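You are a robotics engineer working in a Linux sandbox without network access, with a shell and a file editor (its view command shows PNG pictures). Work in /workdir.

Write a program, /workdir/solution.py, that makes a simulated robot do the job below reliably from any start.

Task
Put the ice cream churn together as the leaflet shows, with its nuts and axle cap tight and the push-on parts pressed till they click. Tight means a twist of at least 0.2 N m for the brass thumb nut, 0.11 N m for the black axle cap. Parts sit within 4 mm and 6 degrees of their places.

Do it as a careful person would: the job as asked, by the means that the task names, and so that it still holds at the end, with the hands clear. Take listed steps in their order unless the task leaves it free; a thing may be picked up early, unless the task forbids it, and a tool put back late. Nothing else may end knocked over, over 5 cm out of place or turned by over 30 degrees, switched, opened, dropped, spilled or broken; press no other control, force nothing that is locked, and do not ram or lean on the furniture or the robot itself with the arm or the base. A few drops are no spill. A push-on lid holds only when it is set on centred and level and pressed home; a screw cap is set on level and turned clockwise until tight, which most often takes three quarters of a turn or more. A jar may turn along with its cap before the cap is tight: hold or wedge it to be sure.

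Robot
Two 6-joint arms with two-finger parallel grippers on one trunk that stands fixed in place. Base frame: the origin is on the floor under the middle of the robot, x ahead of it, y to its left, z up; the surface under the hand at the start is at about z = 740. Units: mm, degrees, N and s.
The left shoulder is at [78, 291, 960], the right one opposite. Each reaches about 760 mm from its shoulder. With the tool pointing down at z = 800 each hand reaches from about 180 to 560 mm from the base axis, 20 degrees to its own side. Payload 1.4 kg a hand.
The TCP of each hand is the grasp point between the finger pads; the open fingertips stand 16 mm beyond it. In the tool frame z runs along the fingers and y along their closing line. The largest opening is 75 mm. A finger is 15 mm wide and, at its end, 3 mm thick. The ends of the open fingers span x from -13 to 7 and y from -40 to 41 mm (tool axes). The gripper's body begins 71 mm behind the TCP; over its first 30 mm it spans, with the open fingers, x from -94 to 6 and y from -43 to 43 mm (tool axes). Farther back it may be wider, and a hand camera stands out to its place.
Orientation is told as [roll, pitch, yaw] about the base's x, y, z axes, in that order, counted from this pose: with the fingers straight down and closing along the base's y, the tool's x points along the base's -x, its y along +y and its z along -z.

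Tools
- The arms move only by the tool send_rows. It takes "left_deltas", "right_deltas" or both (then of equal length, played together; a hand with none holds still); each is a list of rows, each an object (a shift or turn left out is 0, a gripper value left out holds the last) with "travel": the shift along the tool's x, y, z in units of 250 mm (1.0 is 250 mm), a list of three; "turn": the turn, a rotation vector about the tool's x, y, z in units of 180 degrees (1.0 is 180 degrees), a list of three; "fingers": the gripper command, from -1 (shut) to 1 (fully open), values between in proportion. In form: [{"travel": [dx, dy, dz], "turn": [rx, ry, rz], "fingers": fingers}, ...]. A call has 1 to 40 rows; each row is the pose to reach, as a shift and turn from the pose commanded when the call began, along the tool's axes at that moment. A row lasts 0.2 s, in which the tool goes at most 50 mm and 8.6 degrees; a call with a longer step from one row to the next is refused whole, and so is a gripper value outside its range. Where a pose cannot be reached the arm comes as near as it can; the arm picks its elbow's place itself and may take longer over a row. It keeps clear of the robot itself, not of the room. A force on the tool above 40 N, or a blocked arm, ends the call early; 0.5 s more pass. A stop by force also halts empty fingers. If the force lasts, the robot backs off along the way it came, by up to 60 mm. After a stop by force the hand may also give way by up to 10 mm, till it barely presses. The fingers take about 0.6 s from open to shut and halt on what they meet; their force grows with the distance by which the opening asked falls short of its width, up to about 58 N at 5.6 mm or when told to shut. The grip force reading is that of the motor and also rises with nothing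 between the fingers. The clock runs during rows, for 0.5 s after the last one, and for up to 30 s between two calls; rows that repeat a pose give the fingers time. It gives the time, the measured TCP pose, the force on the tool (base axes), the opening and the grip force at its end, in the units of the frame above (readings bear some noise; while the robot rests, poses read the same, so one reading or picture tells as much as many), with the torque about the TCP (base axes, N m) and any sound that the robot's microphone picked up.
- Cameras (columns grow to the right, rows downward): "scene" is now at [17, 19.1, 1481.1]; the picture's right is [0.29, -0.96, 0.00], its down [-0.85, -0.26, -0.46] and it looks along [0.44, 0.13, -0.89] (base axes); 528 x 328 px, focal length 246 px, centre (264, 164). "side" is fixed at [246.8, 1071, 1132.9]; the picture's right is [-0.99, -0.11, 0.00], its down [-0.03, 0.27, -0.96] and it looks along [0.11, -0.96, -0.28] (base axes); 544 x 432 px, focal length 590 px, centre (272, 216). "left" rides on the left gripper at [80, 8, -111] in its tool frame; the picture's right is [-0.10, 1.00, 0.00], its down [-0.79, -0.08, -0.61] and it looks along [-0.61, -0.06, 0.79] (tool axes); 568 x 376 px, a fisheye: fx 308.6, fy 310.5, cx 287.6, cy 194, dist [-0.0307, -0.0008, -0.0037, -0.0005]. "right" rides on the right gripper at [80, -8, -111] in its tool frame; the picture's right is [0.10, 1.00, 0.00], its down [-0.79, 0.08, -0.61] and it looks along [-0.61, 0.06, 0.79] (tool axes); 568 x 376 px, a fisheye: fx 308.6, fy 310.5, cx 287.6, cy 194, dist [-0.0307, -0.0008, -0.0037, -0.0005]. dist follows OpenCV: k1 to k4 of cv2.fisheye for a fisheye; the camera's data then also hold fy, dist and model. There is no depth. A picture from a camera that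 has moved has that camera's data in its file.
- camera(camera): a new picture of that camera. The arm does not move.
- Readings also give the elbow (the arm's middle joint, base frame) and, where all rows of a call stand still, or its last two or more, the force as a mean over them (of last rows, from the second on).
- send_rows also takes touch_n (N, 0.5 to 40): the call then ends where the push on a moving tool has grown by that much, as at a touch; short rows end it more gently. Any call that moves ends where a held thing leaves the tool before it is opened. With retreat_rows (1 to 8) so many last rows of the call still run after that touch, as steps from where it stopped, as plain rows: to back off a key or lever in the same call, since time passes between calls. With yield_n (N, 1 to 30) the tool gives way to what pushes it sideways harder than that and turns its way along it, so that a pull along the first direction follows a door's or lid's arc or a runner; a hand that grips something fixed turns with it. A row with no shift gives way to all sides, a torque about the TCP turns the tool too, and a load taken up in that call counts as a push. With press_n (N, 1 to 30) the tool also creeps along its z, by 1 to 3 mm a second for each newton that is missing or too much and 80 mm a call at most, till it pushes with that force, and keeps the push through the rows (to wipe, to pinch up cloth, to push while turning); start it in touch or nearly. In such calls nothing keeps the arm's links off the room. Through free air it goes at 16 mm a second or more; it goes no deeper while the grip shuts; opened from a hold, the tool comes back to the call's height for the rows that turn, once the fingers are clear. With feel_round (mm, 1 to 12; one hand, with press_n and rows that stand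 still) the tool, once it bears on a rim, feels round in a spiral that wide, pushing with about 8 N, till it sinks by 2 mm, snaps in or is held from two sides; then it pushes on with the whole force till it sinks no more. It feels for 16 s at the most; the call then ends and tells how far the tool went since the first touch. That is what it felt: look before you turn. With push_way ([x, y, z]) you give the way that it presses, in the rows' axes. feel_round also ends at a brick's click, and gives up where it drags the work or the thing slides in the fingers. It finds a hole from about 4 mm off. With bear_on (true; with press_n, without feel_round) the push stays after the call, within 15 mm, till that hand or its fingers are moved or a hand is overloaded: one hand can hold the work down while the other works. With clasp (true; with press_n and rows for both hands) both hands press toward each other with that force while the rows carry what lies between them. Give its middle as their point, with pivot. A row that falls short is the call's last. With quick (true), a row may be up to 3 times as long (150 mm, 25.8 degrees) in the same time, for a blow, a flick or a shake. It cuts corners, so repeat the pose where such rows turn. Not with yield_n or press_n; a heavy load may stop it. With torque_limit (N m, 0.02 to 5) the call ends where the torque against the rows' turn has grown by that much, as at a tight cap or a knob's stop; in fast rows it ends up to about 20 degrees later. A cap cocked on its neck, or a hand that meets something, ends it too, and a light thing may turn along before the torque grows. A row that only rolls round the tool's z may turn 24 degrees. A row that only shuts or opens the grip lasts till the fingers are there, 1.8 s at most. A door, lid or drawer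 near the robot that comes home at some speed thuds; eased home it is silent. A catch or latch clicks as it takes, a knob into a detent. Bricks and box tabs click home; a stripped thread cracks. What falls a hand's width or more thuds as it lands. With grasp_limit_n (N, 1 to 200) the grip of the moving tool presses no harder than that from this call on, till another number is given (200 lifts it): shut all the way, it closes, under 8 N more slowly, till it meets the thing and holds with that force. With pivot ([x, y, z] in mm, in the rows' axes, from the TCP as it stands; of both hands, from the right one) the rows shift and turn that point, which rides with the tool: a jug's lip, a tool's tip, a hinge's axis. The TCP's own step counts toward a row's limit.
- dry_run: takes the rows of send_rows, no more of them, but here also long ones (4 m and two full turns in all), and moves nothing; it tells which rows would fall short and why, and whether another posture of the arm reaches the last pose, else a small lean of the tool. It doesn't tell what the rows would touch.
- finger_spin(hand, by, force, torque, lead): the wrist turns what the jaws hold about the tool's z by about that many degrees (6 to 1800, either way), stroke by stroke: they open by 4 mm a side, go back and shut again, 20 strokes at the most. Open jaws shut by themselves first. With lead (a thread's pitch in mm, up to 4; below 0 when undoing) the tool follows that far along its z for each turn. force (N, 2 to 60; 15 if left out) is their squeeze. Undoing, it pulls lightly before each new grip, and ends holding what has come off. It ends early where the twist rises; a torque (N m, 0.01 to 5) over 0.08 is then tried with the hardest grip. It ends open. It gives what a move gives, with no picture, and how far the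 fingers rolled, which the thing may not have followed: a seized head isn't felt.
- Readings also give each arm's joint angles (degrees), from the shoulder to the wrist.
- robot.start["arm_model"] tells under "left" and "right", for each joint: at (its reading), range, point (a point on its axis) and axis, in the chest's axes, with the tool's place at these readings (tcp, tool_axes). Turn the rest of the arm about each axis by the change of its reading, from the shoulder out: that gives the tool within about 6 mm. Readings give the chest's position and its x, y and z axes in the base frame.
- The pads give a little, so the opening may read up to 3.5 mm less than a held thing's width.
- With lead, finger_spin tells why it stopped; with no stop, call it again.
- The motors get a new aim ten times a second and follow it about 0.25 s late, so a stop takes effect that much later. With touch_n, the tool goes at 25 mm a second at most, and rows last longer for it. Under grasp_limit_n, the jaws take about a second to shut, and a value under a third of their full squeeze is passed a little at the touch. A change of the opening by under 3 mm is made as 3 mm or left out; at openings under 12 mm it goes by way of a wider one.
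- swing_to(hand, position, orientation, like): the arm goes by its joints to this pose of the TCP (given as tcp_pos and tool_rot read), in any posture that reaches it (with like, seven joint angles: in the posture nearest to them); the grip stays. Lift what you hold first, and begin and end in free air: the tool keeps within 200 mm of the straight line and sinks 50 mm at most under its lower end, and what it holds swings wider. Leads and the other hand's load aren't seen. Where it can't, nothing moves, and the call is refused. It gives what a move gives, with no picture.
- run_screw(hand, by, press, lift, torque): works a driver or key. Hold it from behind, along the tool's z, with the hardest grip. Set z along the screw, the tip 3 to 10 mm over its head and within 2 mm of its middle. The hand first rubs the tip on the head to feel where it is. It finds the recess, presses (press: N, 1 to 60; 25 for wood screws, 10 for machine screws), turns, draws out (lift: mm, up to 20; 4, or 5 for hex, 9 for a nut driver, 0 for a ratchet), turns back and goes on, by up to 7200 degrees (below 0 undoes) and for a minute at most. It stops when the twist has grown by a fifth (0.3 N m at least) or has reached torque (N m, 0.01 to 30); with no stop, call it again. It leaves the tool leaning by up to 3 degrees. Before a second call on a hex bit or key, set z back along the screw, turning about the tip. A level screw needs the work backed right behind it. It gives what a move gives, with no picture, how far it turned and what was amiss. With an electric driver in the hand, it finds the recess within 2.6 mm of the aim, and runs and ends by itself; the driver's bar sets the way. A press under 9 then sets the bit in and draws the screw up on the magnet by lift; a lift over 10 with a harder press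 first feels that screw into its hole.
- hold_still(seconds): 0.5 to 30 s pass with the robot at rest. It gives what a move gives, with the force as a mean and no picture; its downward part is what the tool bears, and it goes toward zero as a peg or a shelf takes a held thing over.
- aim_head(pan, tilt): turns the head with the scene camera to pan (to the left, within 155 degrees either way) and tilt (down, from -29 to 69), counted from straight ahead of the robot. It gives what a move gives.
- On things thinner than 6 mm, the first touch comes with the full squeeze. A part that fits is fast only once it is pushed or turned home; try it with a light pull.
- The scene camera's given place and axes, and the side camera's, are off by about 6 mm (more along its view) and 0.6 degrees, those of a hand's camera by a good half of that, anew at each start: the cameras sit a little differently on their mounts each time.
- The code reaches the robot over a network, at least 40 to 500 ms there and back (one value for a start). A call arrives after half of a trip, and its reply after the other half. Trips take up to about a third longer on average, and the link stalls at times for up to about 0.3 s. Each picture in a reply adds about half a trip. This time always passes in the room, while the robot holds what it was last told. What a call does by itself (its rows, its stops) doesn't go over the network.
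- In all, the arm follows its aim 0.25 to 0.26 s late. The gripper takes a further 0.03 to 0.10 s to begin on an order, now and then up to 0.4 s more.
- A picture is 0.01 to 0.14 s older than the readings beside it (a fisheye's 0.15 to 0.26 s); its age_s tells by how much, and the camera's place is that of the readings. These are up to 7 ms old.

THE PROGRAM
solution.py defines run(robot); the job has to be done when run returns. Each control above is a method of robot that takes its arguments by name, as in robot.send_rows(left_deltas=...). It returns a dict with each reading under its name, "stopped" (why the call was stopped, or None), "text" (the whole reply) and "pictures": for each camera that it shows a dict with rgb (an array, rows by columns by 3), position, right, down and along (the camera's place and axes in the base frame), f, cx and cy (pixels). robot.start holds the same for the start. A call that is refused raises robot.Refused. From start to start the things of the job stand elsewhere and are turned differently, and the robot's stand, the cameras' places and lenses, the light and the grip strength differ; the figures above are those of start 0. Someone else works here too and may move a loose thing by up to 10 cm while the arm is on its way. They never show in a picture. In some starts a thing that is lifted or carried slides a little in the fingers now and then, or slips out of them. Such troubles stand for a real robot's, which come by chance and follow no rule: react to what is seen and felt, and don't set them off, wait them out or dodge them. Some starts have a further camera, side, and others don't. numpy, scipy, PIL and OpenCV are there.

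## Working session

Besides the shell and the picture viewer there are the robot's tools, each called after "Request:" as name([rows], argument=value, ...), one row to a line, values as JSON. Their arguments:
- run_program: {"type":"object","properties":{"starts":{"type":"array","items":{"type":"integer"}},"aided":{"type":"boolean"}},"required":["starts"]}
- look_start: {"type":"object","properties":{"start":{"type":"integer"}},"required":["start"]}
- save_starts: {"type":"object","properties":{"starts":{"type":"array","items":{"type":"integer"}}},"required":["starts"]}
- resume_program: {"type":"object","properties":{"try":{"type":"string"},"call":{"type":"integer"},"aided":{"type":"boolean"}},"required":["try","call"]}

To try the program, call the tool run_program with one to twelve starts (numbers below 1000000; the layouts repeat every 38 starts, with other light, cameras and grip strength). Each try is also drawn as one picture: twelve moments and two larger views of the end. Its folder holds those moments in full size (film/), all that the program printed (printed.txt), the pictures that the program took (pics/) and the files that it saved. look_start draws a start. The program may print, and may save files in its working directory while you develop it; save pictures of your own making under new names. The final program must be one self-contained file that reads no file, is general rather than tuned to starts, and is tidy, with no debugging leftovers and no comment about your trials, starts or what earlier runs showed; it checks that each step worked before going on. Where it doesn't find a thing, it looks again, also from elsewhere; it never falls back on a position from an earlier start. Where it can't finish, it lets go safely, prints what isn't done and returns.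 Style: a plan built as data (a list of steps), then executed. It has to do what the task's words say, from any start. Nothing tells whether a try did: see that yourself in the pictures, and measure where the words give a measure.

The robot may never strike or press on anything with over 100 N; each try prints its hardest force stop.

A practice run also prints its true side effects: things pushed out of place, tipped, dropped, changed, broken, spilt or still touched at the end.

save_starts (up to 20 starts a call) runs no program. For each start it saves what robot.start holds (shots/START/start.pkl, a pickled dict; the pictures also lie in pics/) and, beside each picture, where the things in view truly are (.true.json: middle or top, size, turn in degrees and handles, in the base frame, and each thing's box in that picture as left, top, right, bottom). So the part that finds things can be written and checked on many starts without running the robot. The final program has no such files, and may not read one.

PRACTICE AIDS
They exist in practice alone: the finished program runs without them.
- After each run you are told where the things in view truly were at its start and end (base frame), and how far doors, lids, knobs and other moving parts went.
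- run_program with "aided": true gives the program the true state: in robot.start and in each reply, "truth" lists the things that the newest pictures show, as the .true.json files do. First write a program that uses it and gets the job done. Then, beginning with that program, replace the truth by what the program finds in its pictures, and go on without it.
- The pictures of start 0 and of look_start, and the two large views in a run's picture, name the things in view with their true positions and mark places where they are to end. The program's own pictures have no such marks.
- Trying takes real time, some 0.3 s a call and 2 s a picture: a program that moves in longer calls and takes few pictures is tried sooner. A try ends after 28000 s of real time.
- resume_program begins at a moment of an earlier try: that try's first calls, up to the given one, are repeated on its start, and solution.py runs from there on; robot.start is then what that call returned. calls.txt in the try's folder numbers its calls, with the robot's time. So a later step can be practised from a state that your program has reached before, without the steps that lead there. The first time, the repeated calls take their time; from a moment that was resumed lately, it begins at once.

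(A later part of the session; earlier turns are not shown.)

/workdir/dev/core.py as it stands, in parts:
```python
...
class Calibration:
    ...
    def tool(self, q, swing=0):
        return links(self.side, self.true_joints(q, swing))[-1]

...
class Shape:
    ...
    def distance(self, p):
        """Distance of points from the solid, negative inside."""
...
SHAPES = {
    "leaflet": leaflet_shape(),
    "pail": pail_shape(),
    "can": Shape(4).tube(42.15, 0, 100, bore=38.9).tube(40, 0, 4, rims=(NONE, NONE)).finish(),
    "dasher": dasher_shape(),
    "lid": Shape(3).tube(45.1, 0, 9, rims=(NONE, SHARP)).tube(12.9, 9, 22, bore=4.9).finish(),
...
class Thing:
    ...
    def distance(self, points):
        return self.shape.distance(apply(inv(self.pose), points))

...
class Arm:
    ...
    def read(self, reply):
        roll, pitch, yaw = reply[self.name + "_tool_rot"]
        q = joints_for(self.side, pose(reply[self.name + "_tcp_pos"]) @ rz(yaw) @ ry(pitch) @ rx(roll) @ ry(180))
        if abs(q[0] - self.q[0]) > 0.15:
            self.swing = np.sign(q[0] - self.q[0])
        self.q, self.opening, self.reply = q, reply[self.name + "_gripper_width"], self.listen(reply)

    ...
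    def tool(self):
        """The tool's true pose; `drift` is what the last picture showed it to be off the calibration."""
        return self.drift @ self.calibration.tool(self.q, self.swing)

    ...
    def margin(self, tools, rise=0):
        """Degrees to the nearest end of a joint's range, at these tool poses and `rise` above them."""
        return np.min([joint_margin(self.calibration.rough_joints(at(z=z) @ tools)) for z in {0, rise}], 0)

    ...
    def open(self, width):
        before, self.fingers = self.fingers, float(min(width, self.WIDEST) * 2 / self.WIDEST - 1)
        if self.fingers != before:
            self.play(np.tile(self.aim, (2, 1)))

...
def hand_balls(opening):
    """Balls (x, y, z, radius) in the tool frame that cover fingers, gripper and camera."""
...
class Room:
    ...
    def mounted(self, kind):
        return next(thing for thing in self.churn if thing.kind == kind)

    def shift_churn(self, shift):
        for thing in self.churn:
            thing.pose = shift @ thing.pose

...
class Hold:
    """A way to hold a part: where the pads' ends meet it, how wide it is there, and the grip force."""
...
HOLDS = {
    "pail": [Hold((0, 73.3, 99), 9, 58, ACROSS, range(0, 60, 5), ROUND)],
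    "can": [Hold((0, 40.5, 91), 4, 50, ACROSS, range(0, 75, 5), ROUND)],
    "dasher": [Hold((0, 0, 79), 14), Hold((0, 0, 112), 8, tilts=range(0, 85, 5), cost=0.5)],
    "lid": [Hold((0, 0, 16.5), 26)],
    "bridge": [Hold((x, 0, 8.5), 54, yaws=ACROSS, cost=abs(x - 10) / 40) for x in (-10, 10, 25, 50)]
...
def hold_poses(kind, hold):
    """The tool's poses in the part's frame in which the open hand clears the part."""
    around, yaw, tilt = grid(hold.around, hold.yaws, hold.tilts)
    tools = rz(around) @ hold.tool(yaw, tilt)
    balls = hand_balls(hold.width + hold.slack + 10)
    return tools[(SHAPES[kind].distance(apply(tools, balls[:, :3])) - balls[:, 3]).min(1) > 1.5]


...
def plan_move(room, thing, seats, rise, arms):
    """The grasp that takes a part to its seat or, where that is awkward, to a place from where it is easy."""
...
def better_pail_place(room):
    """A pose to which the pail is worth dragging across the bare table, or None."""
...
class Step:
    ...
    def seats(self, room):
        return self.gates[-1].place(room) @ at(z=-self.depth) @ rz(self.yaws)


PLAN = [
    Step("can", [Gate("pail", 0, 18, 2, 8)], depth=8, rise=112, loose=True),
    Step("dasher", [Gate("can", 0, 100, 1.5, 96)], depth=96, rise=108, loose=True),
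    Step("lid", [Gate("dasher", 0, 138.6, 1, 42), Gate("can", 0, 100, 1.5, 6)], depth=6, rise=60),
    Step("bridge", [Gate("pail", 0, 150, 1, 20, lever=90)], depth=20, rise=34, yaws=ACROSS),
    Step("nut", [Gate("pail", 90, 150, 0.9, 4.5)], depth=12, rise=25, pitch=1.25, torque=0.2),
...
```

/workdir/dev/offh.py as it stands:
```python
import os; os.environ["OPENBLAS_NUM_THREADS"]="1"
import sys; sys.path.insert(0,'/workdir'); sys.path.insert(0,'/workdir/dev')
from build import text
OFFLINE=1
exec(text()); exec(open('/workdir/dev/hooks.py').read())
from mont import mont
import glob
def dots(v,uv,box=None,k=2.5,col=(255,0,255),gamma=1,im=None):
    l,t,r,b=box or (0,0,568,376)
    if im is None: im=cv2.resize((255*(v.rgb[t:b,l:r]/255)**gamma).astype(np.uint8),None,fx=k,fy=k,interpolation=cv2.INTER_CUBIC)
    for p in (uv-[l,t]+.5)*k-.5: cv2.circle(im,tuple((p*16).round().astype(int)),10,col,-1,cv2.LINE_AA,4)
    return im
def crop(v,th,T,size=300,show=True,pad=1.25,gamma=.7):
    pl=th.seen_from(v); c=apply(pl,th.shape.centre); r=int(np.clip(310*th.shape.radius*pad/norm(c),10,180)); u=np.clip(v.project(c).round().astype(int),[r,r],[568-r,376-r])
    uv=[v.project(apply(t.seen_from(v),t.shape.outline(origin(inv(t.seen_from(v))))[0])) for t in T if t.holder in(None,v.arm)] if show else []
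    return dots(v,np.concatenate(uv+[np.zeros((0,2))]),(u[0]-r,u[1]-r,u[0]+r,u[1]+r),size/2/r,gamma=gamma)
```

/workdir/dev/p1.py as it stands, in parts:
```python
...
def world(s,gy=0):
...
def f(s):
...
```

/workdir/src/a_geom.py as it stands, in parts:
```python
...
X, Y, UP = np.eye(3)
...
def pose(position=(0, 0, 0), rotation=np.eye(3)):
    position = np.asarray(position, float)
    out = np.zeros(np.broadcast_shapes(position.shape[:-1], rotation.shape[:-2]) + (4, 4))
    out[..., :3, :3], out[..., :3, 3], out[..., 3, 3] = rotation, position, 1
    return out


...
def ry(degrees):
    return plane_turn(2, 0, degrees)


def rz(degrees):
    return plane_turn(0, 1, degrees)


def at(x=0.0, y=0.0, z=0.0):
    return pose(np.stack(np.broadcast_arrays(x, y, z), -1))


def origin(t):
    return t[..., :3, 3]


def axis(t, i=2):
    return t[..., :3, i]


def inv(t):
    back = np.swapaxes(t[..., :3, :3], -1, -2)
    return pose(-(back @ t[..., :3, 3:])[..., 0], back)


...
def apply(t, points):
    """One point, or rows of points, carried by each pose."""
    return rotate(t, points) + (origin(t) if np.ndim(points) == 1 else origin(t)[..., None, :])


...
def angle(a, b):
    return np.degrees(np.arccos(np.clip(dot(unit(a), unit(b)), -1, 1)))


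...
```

```bash
cd /workdir/dev && grep -E "can|plan" ../runs/032_start15/log.txt | grep -v search | head -14 | cut -c1-170; cat > t41.py <<'E'
exec(open('/workdir/dev/p1.py').read().split("def f(s)")[0])
room=world(15); b=better_pail_place(room); room.shift_churn(b@inv(room.mounted('pail').pose))
th=[t for t in room.things if t.kind=='can'][0]; p=th.pose; st=PLAN[0]
for a in range(0,360,60):
    th.pose=pose(origin(p))@rz(a)@ry(7)
    g=plan_move(room,th,st.seats(room),st.rise,room.arms); print(a,g.cost,g.arm and (angle(axis(g.tool),-UP).round(),len(g.ends)))
E
python3 t41.py
```

```text
  49    87    can (730.1 524.7 793.4 y6 t8.0 m0.48) T(727 524 795 y120 t7)
  49    87 == 0 can cpu 25
  82   184  plan none None
  88   196  inspect can (728.9 523.8 795.5 y6 t7.6 m0.35) T(727 524 795 y120 t7)
  88   196  plan none None
  88   196  plan none None
  94   208  inspect can (729.6 524.2 795.4 y6 t7.8 m0.29) T(727 524 795 y120 t7)
  94   208  plan none None
  94   208  plan none None
 100   217  inspect can (729.2 524.2 795.7 y6 t7.3 m0.40) T(727 524 795 y120 t7)
 100   217  plan none None
 100   217  plan none None
 106   229  inspect can (729.1 524.2 795.7 y6 t7.5 m0.51) T(727 524 795 y120 t7)
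 106   229  plan none None
0 inf None
60 inf None
120 7.04394785478383 (55.0, 24)
180 5.716182472163562 (45.0, 24)
240 6.353633082412548 (50.0, 24)
300 7.541569230218938 (55.0, 24)
```

```bash
cd /workdir/dev && cat > t41.py <<'E'
exec(open('/workdir/dev/p1.py').read().split("def f(s)")[0])
room=world(15); b=better_pail_place(room); room.shift_churn(b@inv(room.mounted('pail').pose))
th=[t for t in room.things if t.kind=='can'][0]; p=th.pose; st=PLAN[0]; arm=room.arms[0]
h=HOLDS['can'][0]; T=hold_poses('can',h); tilt=angle(axis(T),-UP).round(); print(np.unique(tilt,return_counts=True))
for tl in range(50,90,5):
  o=[]
  for z in (91,93,95):
    for op in (14,20):
      t=Hold((0,40.5,z),4).tool(0,tl); balls=hand_balls(op); g=SHAPES['can'].distance(apply(t,balls[:,:3]))-balls[:,3]; o.append(g.min().round(1))
  print(tl,o)
start=pose(origin(p))@ry(7)
for tl in np.unique(tilt):
    t=T[tilt==tl]; print(tl,arm.margin(start@t,12).max().round(1),arm.margin(start@t@at(z=-32)).max().round(1))
E
python3 t41.py
```

```text
(array([ 0.,  5., 10., 15., 20., 25., 30., 35., 40., 45., 50., 55.]), array([48, 48, 48, 48, 48, 48, 48, 48, 48, 48, 48, 48]))
50 [2.2, 4.9, 2.7, 5.3, 3.8, 6.0]
55 [2.0, 3.3, 2.2, 4.8, 3.0, 5.4]
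60 [0.2, 1.5, 1.8, 3.1, 2.3, 4.8]
65 [-1.7, -0.2, 0.2, 1.2, 1.8, 2.9]
70 [-3.5, -1.3, -1.8, -0.5, 0.1, 1.0]
75 [-3.8, -3.0, -3.7, -1.6, -2.0, -0.7]
80 [-4.0, -5.4, -4.0, -3.9, -3.9, -2.0]
85 [-4.0, -5.4, -4.0, -5.4, -4.0, -4.7]
0.0 -99.0 -99.0
5.0 -99.0 -99.0
10.0 -99.0 -99.0
15.0 -99.0 -99.0
20.0 -99.0 -99.0
25.0 -99.0 -99.0
30.0 -99.0 -99.0
35.0 -99.0 -99.0
40.0 -99.0 -99.0
45.0 -99.0 -99.0
50.0 -99.0 -99.0
55.0 -99.0 -99.0
```

```bash
cd /workdir && wc -l src/* dev/main.py dev/hooks.py && cat src/j_grasp.py
```

```text
   126 src/a_geom.py
   111 src/b_kin.py
   133 src/c_view.py
   195 src/d_shape.py
   162 src/e_fit.py
   240 src/f_find.py
   177 src/g_arm.py
   153 src/h_room.py
    54 src/i_survey.py
   212 src/j_grasp.py
   229 src/k_handle.py
   210 src/l_mount.py
   113 src/m_plan.py
    95 dev/main.py
    58 dev/hooks.py
  2268 total


# ---------------------------------------------------------------- choosing grasps

PAD = np.array([-0.5, 0, 9])
ROUND, ACROSS = tuple(range(0, 360, 15)), (0, 180)


@dataclass(frozen=True)
class Hold:
    """A way to hold a part: where the pads' ends meet it, how wide it is there, and the grip force."""
    point: tuple
    width: float
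    force: float = 50
    yaws: tuple = ROUND
    tilts: range = range(-50, 55, 5)
    around: tuple = (0,)
    cost: float = 0
    roll: float = 0

    @property
    def slack(self):
        """How much wider a part is to fingers that meet it askew."""
        return round(12 * abs(np.sin(np.radians(2 * self.roll))))

    def met(self, opening):
        return max(self.width - 4, 1) < opening < self.width + self.slack + 3

    def tool(self, yaw, tilt):
        """The tool's pose in the part's frame. A tilted finger holds higher, since its corner dips."""
        return (pose(self.point) @ rx(self.roll) @ at(z=4 * abs(np.sin(np.radians(tilt))))
                @ rz(yaw) @ ry(180 - tilt) @ pose(-PAD))


HOLDS = {
    "pail": [Hold((0, 73.3, 99), 9, 58, ACROSS, range(0, 60, 5), ROUND)],
    "can": [Hold((0, 40.5, 91), 4, 50, ACROSS, range(0, 75, 5), ROUND)],
    "dasher": [Hold((0, 0, 79), 14), Hold((0, 0, 112), 8, tilts=range(0, 85, 5), cost=0.5)],
    "lid": [Hold((0, 0, 16.5), 26)],
    "bridge": [Hold((x, 0, 8.5), 54, yaws=ACROSS, cost=abs(x - 10) / 40) for x in (-10, 10, 25, 50)]
    + [Hold((36, 0, 22), 8, 58, cost=1)],
    "nut": [Hold((0, 0, 9), 26), Hold((0, 0, 13), 26, cost=0.7)],
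    "large gear": [Hold((0, 0, 18), 20.6)],
    "small gear": [Hold((0, 0, 7.6), 24)],
    "cover": [Hold((x, 0, 12), 60, 35, ACROSS, cost=abs(x) / 20) for x in (-15, 0, 15)],
    "crank": [Hold((0, 0, 7.6), 28, yaws=tuple(yaw for yaw in ROUND if abs(wrap(yaw, 180)) < 50))],
    "cap": [Hold((0, 0, 8), 23.6)],
    "grip": [Hold((0, 0, 20), 23, tilts=range(-90, 150, 5)), Hold((0, 0, 8), 22, tilts=range(30, 150, 5), cost=1),
             Hold((0, 0, 19), 38, 20, ACROSS, range(1), range(0, 360, 3), cost=4, roll=90)]
    + [Hold((0, 0, 19), width, 30, ACROSS, range(-150, 155, 4), range(0, 360, 4), cost=7, roll=roll)
       for width, roll in ((23, 33), (38, 70), (38, 55))],
}


@dataclass
class Grasp:
    """`tool` is the tool's pose in the part's frame; `ends` are the poses that the part may be taken to."""
    cost: float = np.inf
    arm: Arm = None
    hold: Hold = None
    tool: np.ndarray = None
    ends: np.ndarray = None

    def __lt__(self, other):
        return self.cost < other.cost


@cache
def hold_poses(kind, hold):
    """The tool's poses in the part's frame in which the open hand clears the part."""
    around, yaw, tilt = grid(hold.around, hold.yaws, hold.tilts)
    tools = rz(around) @ hold.tool(yaw, tilt)
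    balls = hand_balls(hold.width + hold.slack + 10)
    return tools[(SHAPES[kind].distance(apply(tools, balls[:, :3])) - balls[:, 3]).min(1) > 1.5]


def strain(arm, tools, rise):
    """How awkward it is to be at these tool poses and `rise` above them; infinite where it can't be done."""
    margin = arm.margin(tools, rise)
    return np.where(margin > 2, 6 / np.maximum(margin, 1), np.inf) + (angle(axis(tools), -UP) / 40) ** 2


def crowding(room, arm, tools, opening, spare):
    gap = room.clearance(arm, tools, opening, (*spare, "table"), load=False)
    return np.where(gap > 0.5, 3 / np.clip(gap, 0.5, 8), np.inf)


def scraping(room, tools, opening):
    """How deep the open fingertips would dig into a board."""
    tips = apply(tools, np.c_[*grid((-5, 6), np.outer((-0.5, 0.5), (opening - 8, opening + 6)).ravel(), 15)])
    return (np.maximum(BOARD + 1 - tips[..., 2], 0) * room.look_up(room.boards, tips)).max(-1)


def blindness(room, tools):
    """From 0 to 1: how much the fingers stand between their camera and the churn."""
    return np.clip(dot(axis(tools, 0)[..., :2], (origin(tools) - room.mounted("pail").middle)[..., :2]) / 90, 0, 1)


def cheapest(costs, surcharge, batch=40, rounds=12):
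    """Cost and index of the best choice, working out the slow surcharge only where it can matter."""
    order, best = np.argsort(costs)[:batch * rounds], (np.inf, 0)
    for some in np.split(order, range(batch, len(order), batch)):
        some = some[costs[some] < best[0] - 0.5]
        if len(some):
            best = min(best, *zip(costs[some] + surcharge(some), some))
    return best


def plan_grasp(room, thing, start, ends, rise, arms):
    """The best grasp to take a part from its start to one of the ends, coming from `rise` above it.
    After each miss, chance has more of a say."""
    best, moving = Grasp(), room.churn if thing.mounted else [thing]
    for arm, hold in itertools.product(arms, HOLDS[thing.kind]):
        if hold.cost > best.cost or hold.slack and ends[0, 2, 2] > 0.7:
            continue
        tools, opening = hold_poses(thing.kind, hold), hold.width + hold.slack + 16
        first = hold.cost + np.maximum(strain(arm, start @ tools, 12), strain(arm, start @ tools @ at(z=-32), 0))
        first += scraping(room, start @ tools, opening) + room.rng.uniform(0, 2 * thing.misses, len(tools))
        for back in (0, 32):
            tools, first = tools[first < np.inf], first[first < np.inf]
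            if len(tools):
                first += crowding(room, arm, start @ tools @ at(z=-back), opening, [thing]) / 2
        tools, first = tools[first < np.inf], first[first < np.inf]
        if len(tools):
            lasts = (ends @ tools[:, None]).reshape(-1, 4, 4)
            cost, choice = cheapest(np.repeat(first, len(ends)) + 2 * strain(arm, lasts, rise) + blindness(room, lasts),
                                    lambda some: crowding(room, arm, lasts[some], hold.width + 8, moving))
            best = min(best, Grasp(cost, arm, hold, tools[choice // len(ends)], ends))
    return best


def resting(kind, rests):
    """Poses of a part that rests these ways up on the table, with its middle over the origin."""
    rests = rests @ pose(-SHAPES[kind].centre)
    return at(z=TABLE - apply(rests, SHAPES[kind].hull)[..., 2].min(-1)) @ rests


def free_spots(room, thing):
    """A few places on the bare table where a part can wait, within easy reach of either arm or both."""
    spots = room.spots[::5, ::5].reshape(-1, 3)
    reach = norm(thing.shape.hull[:, :2] - thing.shape.centre[:2]).max()
    spots = spots[room.look_up(room.bare, spots) > reach + 25]
    gap = np.min([other.distance(spots + z * UP) for other in room.others(thing) for z in (BOARD + 5, BOARD + 115)], 0)
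    spots, gap = spots[gap > reach + 25], gap[gap > reach + 25] - reach
    far = np.array([abs(norm(spots[:, :2] - arm.base) - 400) + np.maximum(130 - gap, 0) for arm in room.arms])
    return spots[np.unique([cost.argmin() for cost in (*far, far.max(0))])] if len(spots) else spots


def plan_move(room, thing, seats, rise, arms):
    """The grasp that takes a part to its seat or, where that is awkward, to a place from where it is easy."""
    best = direct = plan_grasp(room, thing, thing.pose, seats, rise, arms)
    least = direct.cost - 1
    if least < 6.5:
        return best
    rests = rz(np.arange(0, PERIODS[thing.kind], 45))
    if thing.pose[2, 2] < 0.7:
        rests = np.r_[rests, rz(np.arange(0, 360, 45)) @ LYING]
    for spot, rest in itertools.product(free_spots(room, thing), resting(thing.kind, rests)):
        place = pose(spot) @ rest
        ends = place @ rz(np.arange(0, 360, 15 if PERIODS[thing.kind] < 90 else PERIODS[thing.kind]))
        onward = plan_grasp(room, thing, place, seats, rise, room.arms).cost
        if onward < least:
            first = plan_grasp(room, thing, thing.pose, ends, 15, arms)
            if first.cost / 2 + onward < least:
                best, least = first, first.cost / 2 + onward
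    return best


def pail_trouble(room, places):
    """How hard it would be to work on the pail at these poses."""
    loose, cost = [thing for thing in room.things if not thing.mounted and not thing.step], 0
    for arm in room.arms:
        out = origin(places)[..., :2] - arm.base
        crosswise = np.sin(np.radians(heading(out) - heading(axis(places, 0)))) ** 2
        share = sum(np.sign(thing.middle[1]) == arm.side for thing in loose if thing.kind in HOLDS) / 8
        cost = cost + share * (np.maximum(norm(out) - 420, 0) / 50) ** 2 * (1 + crosswise)
    for thing in loose:
        gap = norm(origin(places)[..., None, :2] - apply(thing.pose, thing.shape.hull[::9])[:, :2]).min(-1)
        cost = cost + (np.maximum(165 - gap, 0) / 35) ** 2
    return cost + (np.maximum(300 - origin(places)[..., 0], 0) / 30) ** 2


def better_pail_place(room):
    """A pose to which the pail is worth dragging across the bare table, or None."""
    start = level(room.mounted("pail").pose)
    shifts = np.c_[*grid(range(-200, 50, 10), range(-200, 200, 10), 0)]
    ways = origin(start) + np.linspace(0 * shifts, shifts, 8)
    room_left = [room.look_up(room.bare, ways) - 85]
    room_left += [thing.distance(ways + 15 * UP) - (115 if thing.shape.radius > 60 else 85) for thing in room.others(*room.churn)]
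    shifts = shifts[np.all([left >= np.minimum(left[0] - 1, 0) for left in room_left], (0, 1))]
    which, spin = grid(range(len(shifts)), range(-60, 61, 15))
    places = pose(shifts[which]) @ start @ rz(spin)
    costs = pail_trouble(room, places) + norm(shifts[which]) / 80 + abs(spin) / 90
    return places[costs.argmin()] if costs.min() < pail_trouble(room, start) - 1.5 else None


def plan_stroke(room, thing, place):
    """The arm, and the tool's poses every 3 degrees in the part's frame, for the best clockwise stroke."""
    hold, best = HOLDS[thing.kind][0], (0, None, None)
    for arm, tilt in itertools.product(room.arms, range(-10, 55, 5)):
        tools = hold.tool(np.arange(540, 0, -3), tilt)
        good = arm.margin(place @ tools, 30) > 6
        if good.any():
            good[good] = crowding(room, arm, place @ tools[good], hold.width + 12, [thing]) < np.inf
        for ok, run in itertools.groupby(range(len(tools)), good.__getitem__):
            run = list(run)
            run = run[max(len(run) - 61, 0) // 2:][:61]
            if ok and len(run) > 6 and len(run) / (1 + abs(tilt) / 30) > best[0]:
                best = len(run) / (1 + abs(tilt) / 30), arm, tools[run]
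    if not best[0]:
        raise Trouble(f"no hand can turn the {thing.kind}")
    return best[1:]
```

```bash
cd /workdir && cat dev/t41.py && cat dev/main.py && cat dev/hooks.py
```

```text
exec(open('/workdir/dev/p1.py').read().split("def f(s)")[0])
room=world(15); b=better_pail_place(room); room.shift_churn(b@inv(room.mounted('pail').pose))
th=[t for t in room.things if t.kind=='can'][0]; p=th.pose; st=PLAN[0]; arm=room.arms[0]
h=HOLDS['can'][0]; T=hold_poses('can',h); tilt=angle(axis(T),-UP).round(); print(np.unique(tilt,return_counts=True))
for tl in range(50,90,5):
  o=[]
  for z in (91,93,95):
    for op in (14,20):
      t=Hold((0,40.5,z),4).tool(0,tl); balls=hand_balls(op); g=SHAPES['can'].distance(apply(t,balls[:,:3]))-balls[:,3]; o.append(g.min().round(1))
  print(tl,o)
start=pose(origin(p))@ry(7)
for tl in np.unique(tilt):
    t=T[tilt==tl]; print(tl,arm.margin(start@t,12).max().round(1),arm.margin(start@t@at(z=-32)).max().round(1))
import traceback
_S={}
def log(*a):
    r=_S['robot']
    with open('log.txt','a') as f: print('%4d %5.0f'%(r.n,r.t),*a,file=f)
def tr(kind,near=None):
    w={'can':'cream can','lid':'can lid','large gear':'yellow gear','small gear':'orange gear','crank':'green crank'}.get(kind,kind)
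    L=[t for t in _S['robot'].truth or [] if t['name'].endswith(w)]
    if near is not None: L=sorted(L,key=lambda t:norm(np.array(t['centre'])-near))[:1]
    return ' '.join('T(%d %d %d y%d t%d)'%(*t['centre'],t['yaw'],t['tilt']) for t in L)
def world(th): return th.holder.tool@th.pose if th.holder else th.pose
def desc(th):
    p=world(th); m=apply(p,th.shape.centre)
    return '%s (%.1f %.1f %.1f y%.0f t%.1f m%.2f) %s'%(th.kind,*m,heading(axis(p,0)),angle(axis(p),UP),th.match,tr(th.kind,m))
def odd(r): return [l for l in r['text'].split('\n') if not l.startswith(('left_','right_','time','chest','left joints','right joints','head','camera','picture'))]
class Spy:
    def __init__(s,robot): s.r=robot; s.n=0; s.start=robot.start; s.Refused=robot.Refused; s.truth=robot.start.get('truth'); s.t=0
    def __getattr__(s,k):
        f=getattr(s.r,k)
        def g(**kw):
            r=f(**kw); s.n+=1; s.t=r.get('time',s.t)
            if r.get('truth'): s.truth=r['truth']
            o=[l for l in odd(r) if k!='camera' or 'heard' in l]
            if o: log('      said',str(o)[:200])
            return r
        return g
def wrap_(owner,name,before=None,after=None):
    f=getattr(owner,name) if owner else _G[name]
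    def g(*a,**k):
        if before: before(*a,**k)
        r=f(*a,**k)
        if after: after(r,*a,**k)
        return r
    setattr(owner,name,g) if owner else _G.__setitem__(name,g)
def _gr(g): return 'none' if not g.arm else '%s cost %.1f hold %s tilt %.0f'%(g.arm.name,g.cost,g.hold.point,angle(axis(g.tool),-UP))
def _save(name,room):
    room.calls=_S['robot'].n
    with open('s%d.pkl'%room.calls,'wb') as f: _P(f).dump(room)
    log('==',name,'cpu %.0f'%time.process_time())
wrap_(None,'survey',None,lambda r,room:[log('  ',desc(t)) for t in room.things])
wrap_(None,'carry_out',lambda room,step,part:_save('%d %s'%(PLAN.index(step),step.part),room))
wrap_(None,'recover',lambda room:log(' recover'))
wrap_(None,'plan_move',None,lambda g,room,th,seats,*a:log(' plan',_gr(g),'direct' if g.ends is seats else g.arm and 'relay %s'%origin(g.ends[0])))
wrap_(None,'inspect',None,lambda r,room,arm,th,*a:log(' inspect',desc(th)))
wrap_(None,'inspect_churn',None,lambda r,room,arm:log(' churn %.2f'%_S['lock'],*[desc(t) for t in room.churn if t.kind=='pail' or t is _S.get('part')]))
wrap_(None,'take_hold',None,lambda r,room,th,g,v:log(' hold',desc(th),'lock %.2f'%_S['lock'],'off',apply(inv(g.arm.tool)@th.pose@g.tool,PAD)-PAD,g.arm.opening))
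wrap_(None,'pick',None,lambda r,room,th,g,v:log(' picked',untwist(inv(g.tool@pose(PAD))@inv(inv(g.tool))@th.pose@g.tool@pose(PAD)).round(1),'far %.1f m %.2f'%(th.farther,th.match)))
wrap_(None,'release',lambda room,arm:log(' release',arm.held and desc(arm.held)))
wrap_(None,'better_pail_place',None,lambda r,room:r is None or log(' drag to',origin(r),heading(axis(r,0)).round()))
def _f0(room,th,v): _S['p']=th.pose
def _f1(r,room,th,v):
    d=untwist(inv(_S['p']@th.frame)@th.pose@th.frame)
    if norm(d[:3])>.5 or norm(d[3:])>1.5: log('    follow',d.round(1),'m %.2f'%th.match)
wrap_(None,'follow',_f0,_f1)
def _run0(s): _S['part']=s.part; _save('fit '+s.part.kind,s.room)
wrap_(Fitting,'run',_run0)
wrap_(Fitting,'approach',None,lambda r,s,p:log(' approach',desc(s.part),'drift',untwist(inv(s.arm.calibration.tool(s.arm.q,s.arm.swing))@s.arm.tool).round(1),'q',s.arm.q.round()))
wrap_(Fitting,'entries',lambda s,g:_S.update(gate=s.place(g)))
wrap_(Fitting,'poke',None,lambda r,s,p,*a:log('  poke aim',untwist(inv(_S['gate'])@p)[[0,1,5]].round(1),'got',s.offset(_S['gate']).round(1),'tilt %.1f m %.2f/%.2f'%(angle(axis(world(s.part)),UP),s.part.match,_S['lock']),tr(s.part.kind,origin(p))))
wrap_(Fitting,'lower',None,lambda r,s,p,h:log('  lower',h,s.offset(p).round(1)))
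wrap_(Arm,'bear',None,lambda r,s,f:f!=2.5 and log('   bear',f,origin(world(s.held)).round(1),s.reply[s.name+'_contact_force'],s.opening))
def _st0(s): _S['k']=len(s.twists)
wrap_(Screwing,'stroke',_st0,lambda r,s:log('  stroke',s.part.turned,r,s.arm.opening,' '.join('%d'%(100*t) for t in s.twists[_S['k']:]),tr(s.part.kind,origin(s.seat)),tr('pail')))
wrap_(Screwing,'run',lambda s:log(' screw',s.arm.name,len(s.tools),angle(axis(s.tools[0]),-UP).round()))
wrap_(None,'search',None,lambda r,c,k,*a:log('   search',k,'%.2f'%r.match,r.middle.round(),'lying' if a[1][2,2]<.5 else ''))
wrap_(None,'lock_on',None,lambda r,*a:_S.update(lock=r))
wrap_(None,'survey_again',lambda room,T:log(' survey again'),lambda r,room,T:[log('  ',t in r,desc(t)) for t in T])
wrap_(Fitting,'straighten',lambda s,g:log(' straighten',tr('crank')),lambda r,s,g:log(' straightened',desc(s.part)))
wrap_(None,'calibrate_by_details',None,lambda r,arms,v:_S.update(arms=arms))
wrap_(None,'survey',None,lambda r,room:[log('   cal',a.calibration.errors.round(1)) for a in room.arms])
def _cap(*a):
    if _S['robot'].t>LIMIT or _S.get('troubles',0)>MAXT: raise SystemExit('dev limit')
wrap_(Arm,'look',_cap)
LIMIT,MAXT=3300,7
def _ti(s,*a):
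    Exception.__init__(s,*a); _S['troubles']=_S.get('troubles',0)+1; log('!! trouble',*a,[f.name for f in traceback.extract_stack()[-9:-1] if f.name!='g'])
Trouble.__init__=_ti
MISHAPS=(Trouble,)
_run=run
def run(robot):
    robot=_S['robot']=Spy(robot)
    if RESUME:
        path=RESUME
        def Room_(robot):
            room=restore(path,robot)
            for a in room.arms: a.read(robot.start)
            return room
        _G['survey']=lambda room:None; room=Room_(robot); keep=Room
        class Fake:
            def __new__(c,robot): _G['Room']=keep; return room
        _G['Room']=Fake; del PLAN[:len(room.churn)-1]
    try: _run(robot)
    except BaseException: log(traceback.format_exc()); print(traceback.format_exc()[-700:])
    log('END cpu %.0f'%time.process_time())
RESUME=None
import pickle,os,sys,time,io
np.set_printoptions(precision=2,suppress=True,linewidth=200,legacy='1.25')
cv2.setNumThreads(0)
class Spy:
    def __init__(s,robot): s.r=robot; s.n=0; s.start=robot.start; s.Refused=robot.Refused; s.truth=robot.start.get('truth')
    def __getattr__(s,k):
        f=getattr(s.r,k)
        def g(**kw):
            r=f(**kw); s.n+=1
            if r.get('truth'): s.truth=r['truth']
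            return r
        return g
_G=globals()
class _P(pickle.Pickler):
    def persistent_id(s,o):
        if isinstance(o,Spy): return ('robot',)
        if isinstance(o,type) and _G.get(o.__name__) is o: return ('g',o.__name__)
        if isinstance(o,Shape): return ('shape',[k for k,v in SHAPES.items() if v is o][0])
def save(name,room):
    room.calls=room.arms[0].robot.n
    with open(name+'.pkl','wb') as f: _P(f).dump(room)
    print('SAVED',name,'call',room.calls)
def restore(path,robot):
    class U(pickle.Unpickler):
        def persistent_load(s,p): return robot if p[0]=='robot' else _G[p[1]] if p[0]=='g' else SHAPES[p[1]]
    room=U(open(path,'rb')).load()
    if robot: robot.n=room.calls
    return room
_play=Arm.play
def _logplay(s,aims,**kw):
    try: return _play(s,aims,**kw)
    finally:
        r=s.reply
        with open('plays.pkl','ab') as f: pickle.dump(dict(n=s.robot.n,h=s.name,rows=len(aims),aim=s.aim,q=s.q,tool=s.tool,by=[sys._getframe(i).f_code.co_name for i in (1,2,3,4)],opening=s.opening,force=r[s.name+'_contact_force'],moment=r[s.name+'_moment'],text=r['text'],lags=s.lags.copy()),f)
Arm.play=_logplay
_look=Arm.look
def _loglook(s):
    v=_look(s); v.n=s.robot.n; v.truth=s.robot.truth; return v
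Arm.look=_loglook
_adjust=adjust
def adjust(views,things,reaches,others=(),arms=(),**kw):
    r=_adjust(views,things,reaches,others,arms,**kw)
    by=sys._getframe(1).f_code.co_name
    if by!='search' and hasattr(views[0],'n') and not _G.get('OFFLINE'):
        with open('fits.pkl','ab') as f: pickle.dump(dict(by=by,views=[dict(n=v.n,h=v.arm.name,q=v.q,swing=v.swing,opening=v.opening,nudge=v.nudge,truth=v.truth,cal=(v.arm.calibration.given_mount,v.arm.calibration.errors)) for v in views],things=[dict(kind=t.kind,pose=t.pose,holder=t.holder and t.holder.name,fit=t in things,farther=t.farther,match=t.match,prior=(t.expected,t.spread,t.frame)) for t in dict.fromkeys([*things,*others])]),f)
    return r
def truth(robot,*words):
    for t in robot.truth or []:
        if any(t['name'].endswith(w) for w in words): print('   T',t['name'],t['centre'],t['yaw'],t['tilt'],t['foot_top_z'])
def sync(room,run,n):
    f=open(f'/workdir/runs/{run}/plays.pkl','rb'); robot=room.arms[0].robot; robot.n=n
    try:
        while 1:
            e=pickle.load(f)
            for a in room.arms:
                if e['n']<=n and e['h']==a.name: a.aim=e['aim']; a.lags=e['lags']
    except EOFError: pass
    for a in room.arms: a.read(robot.start)
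```

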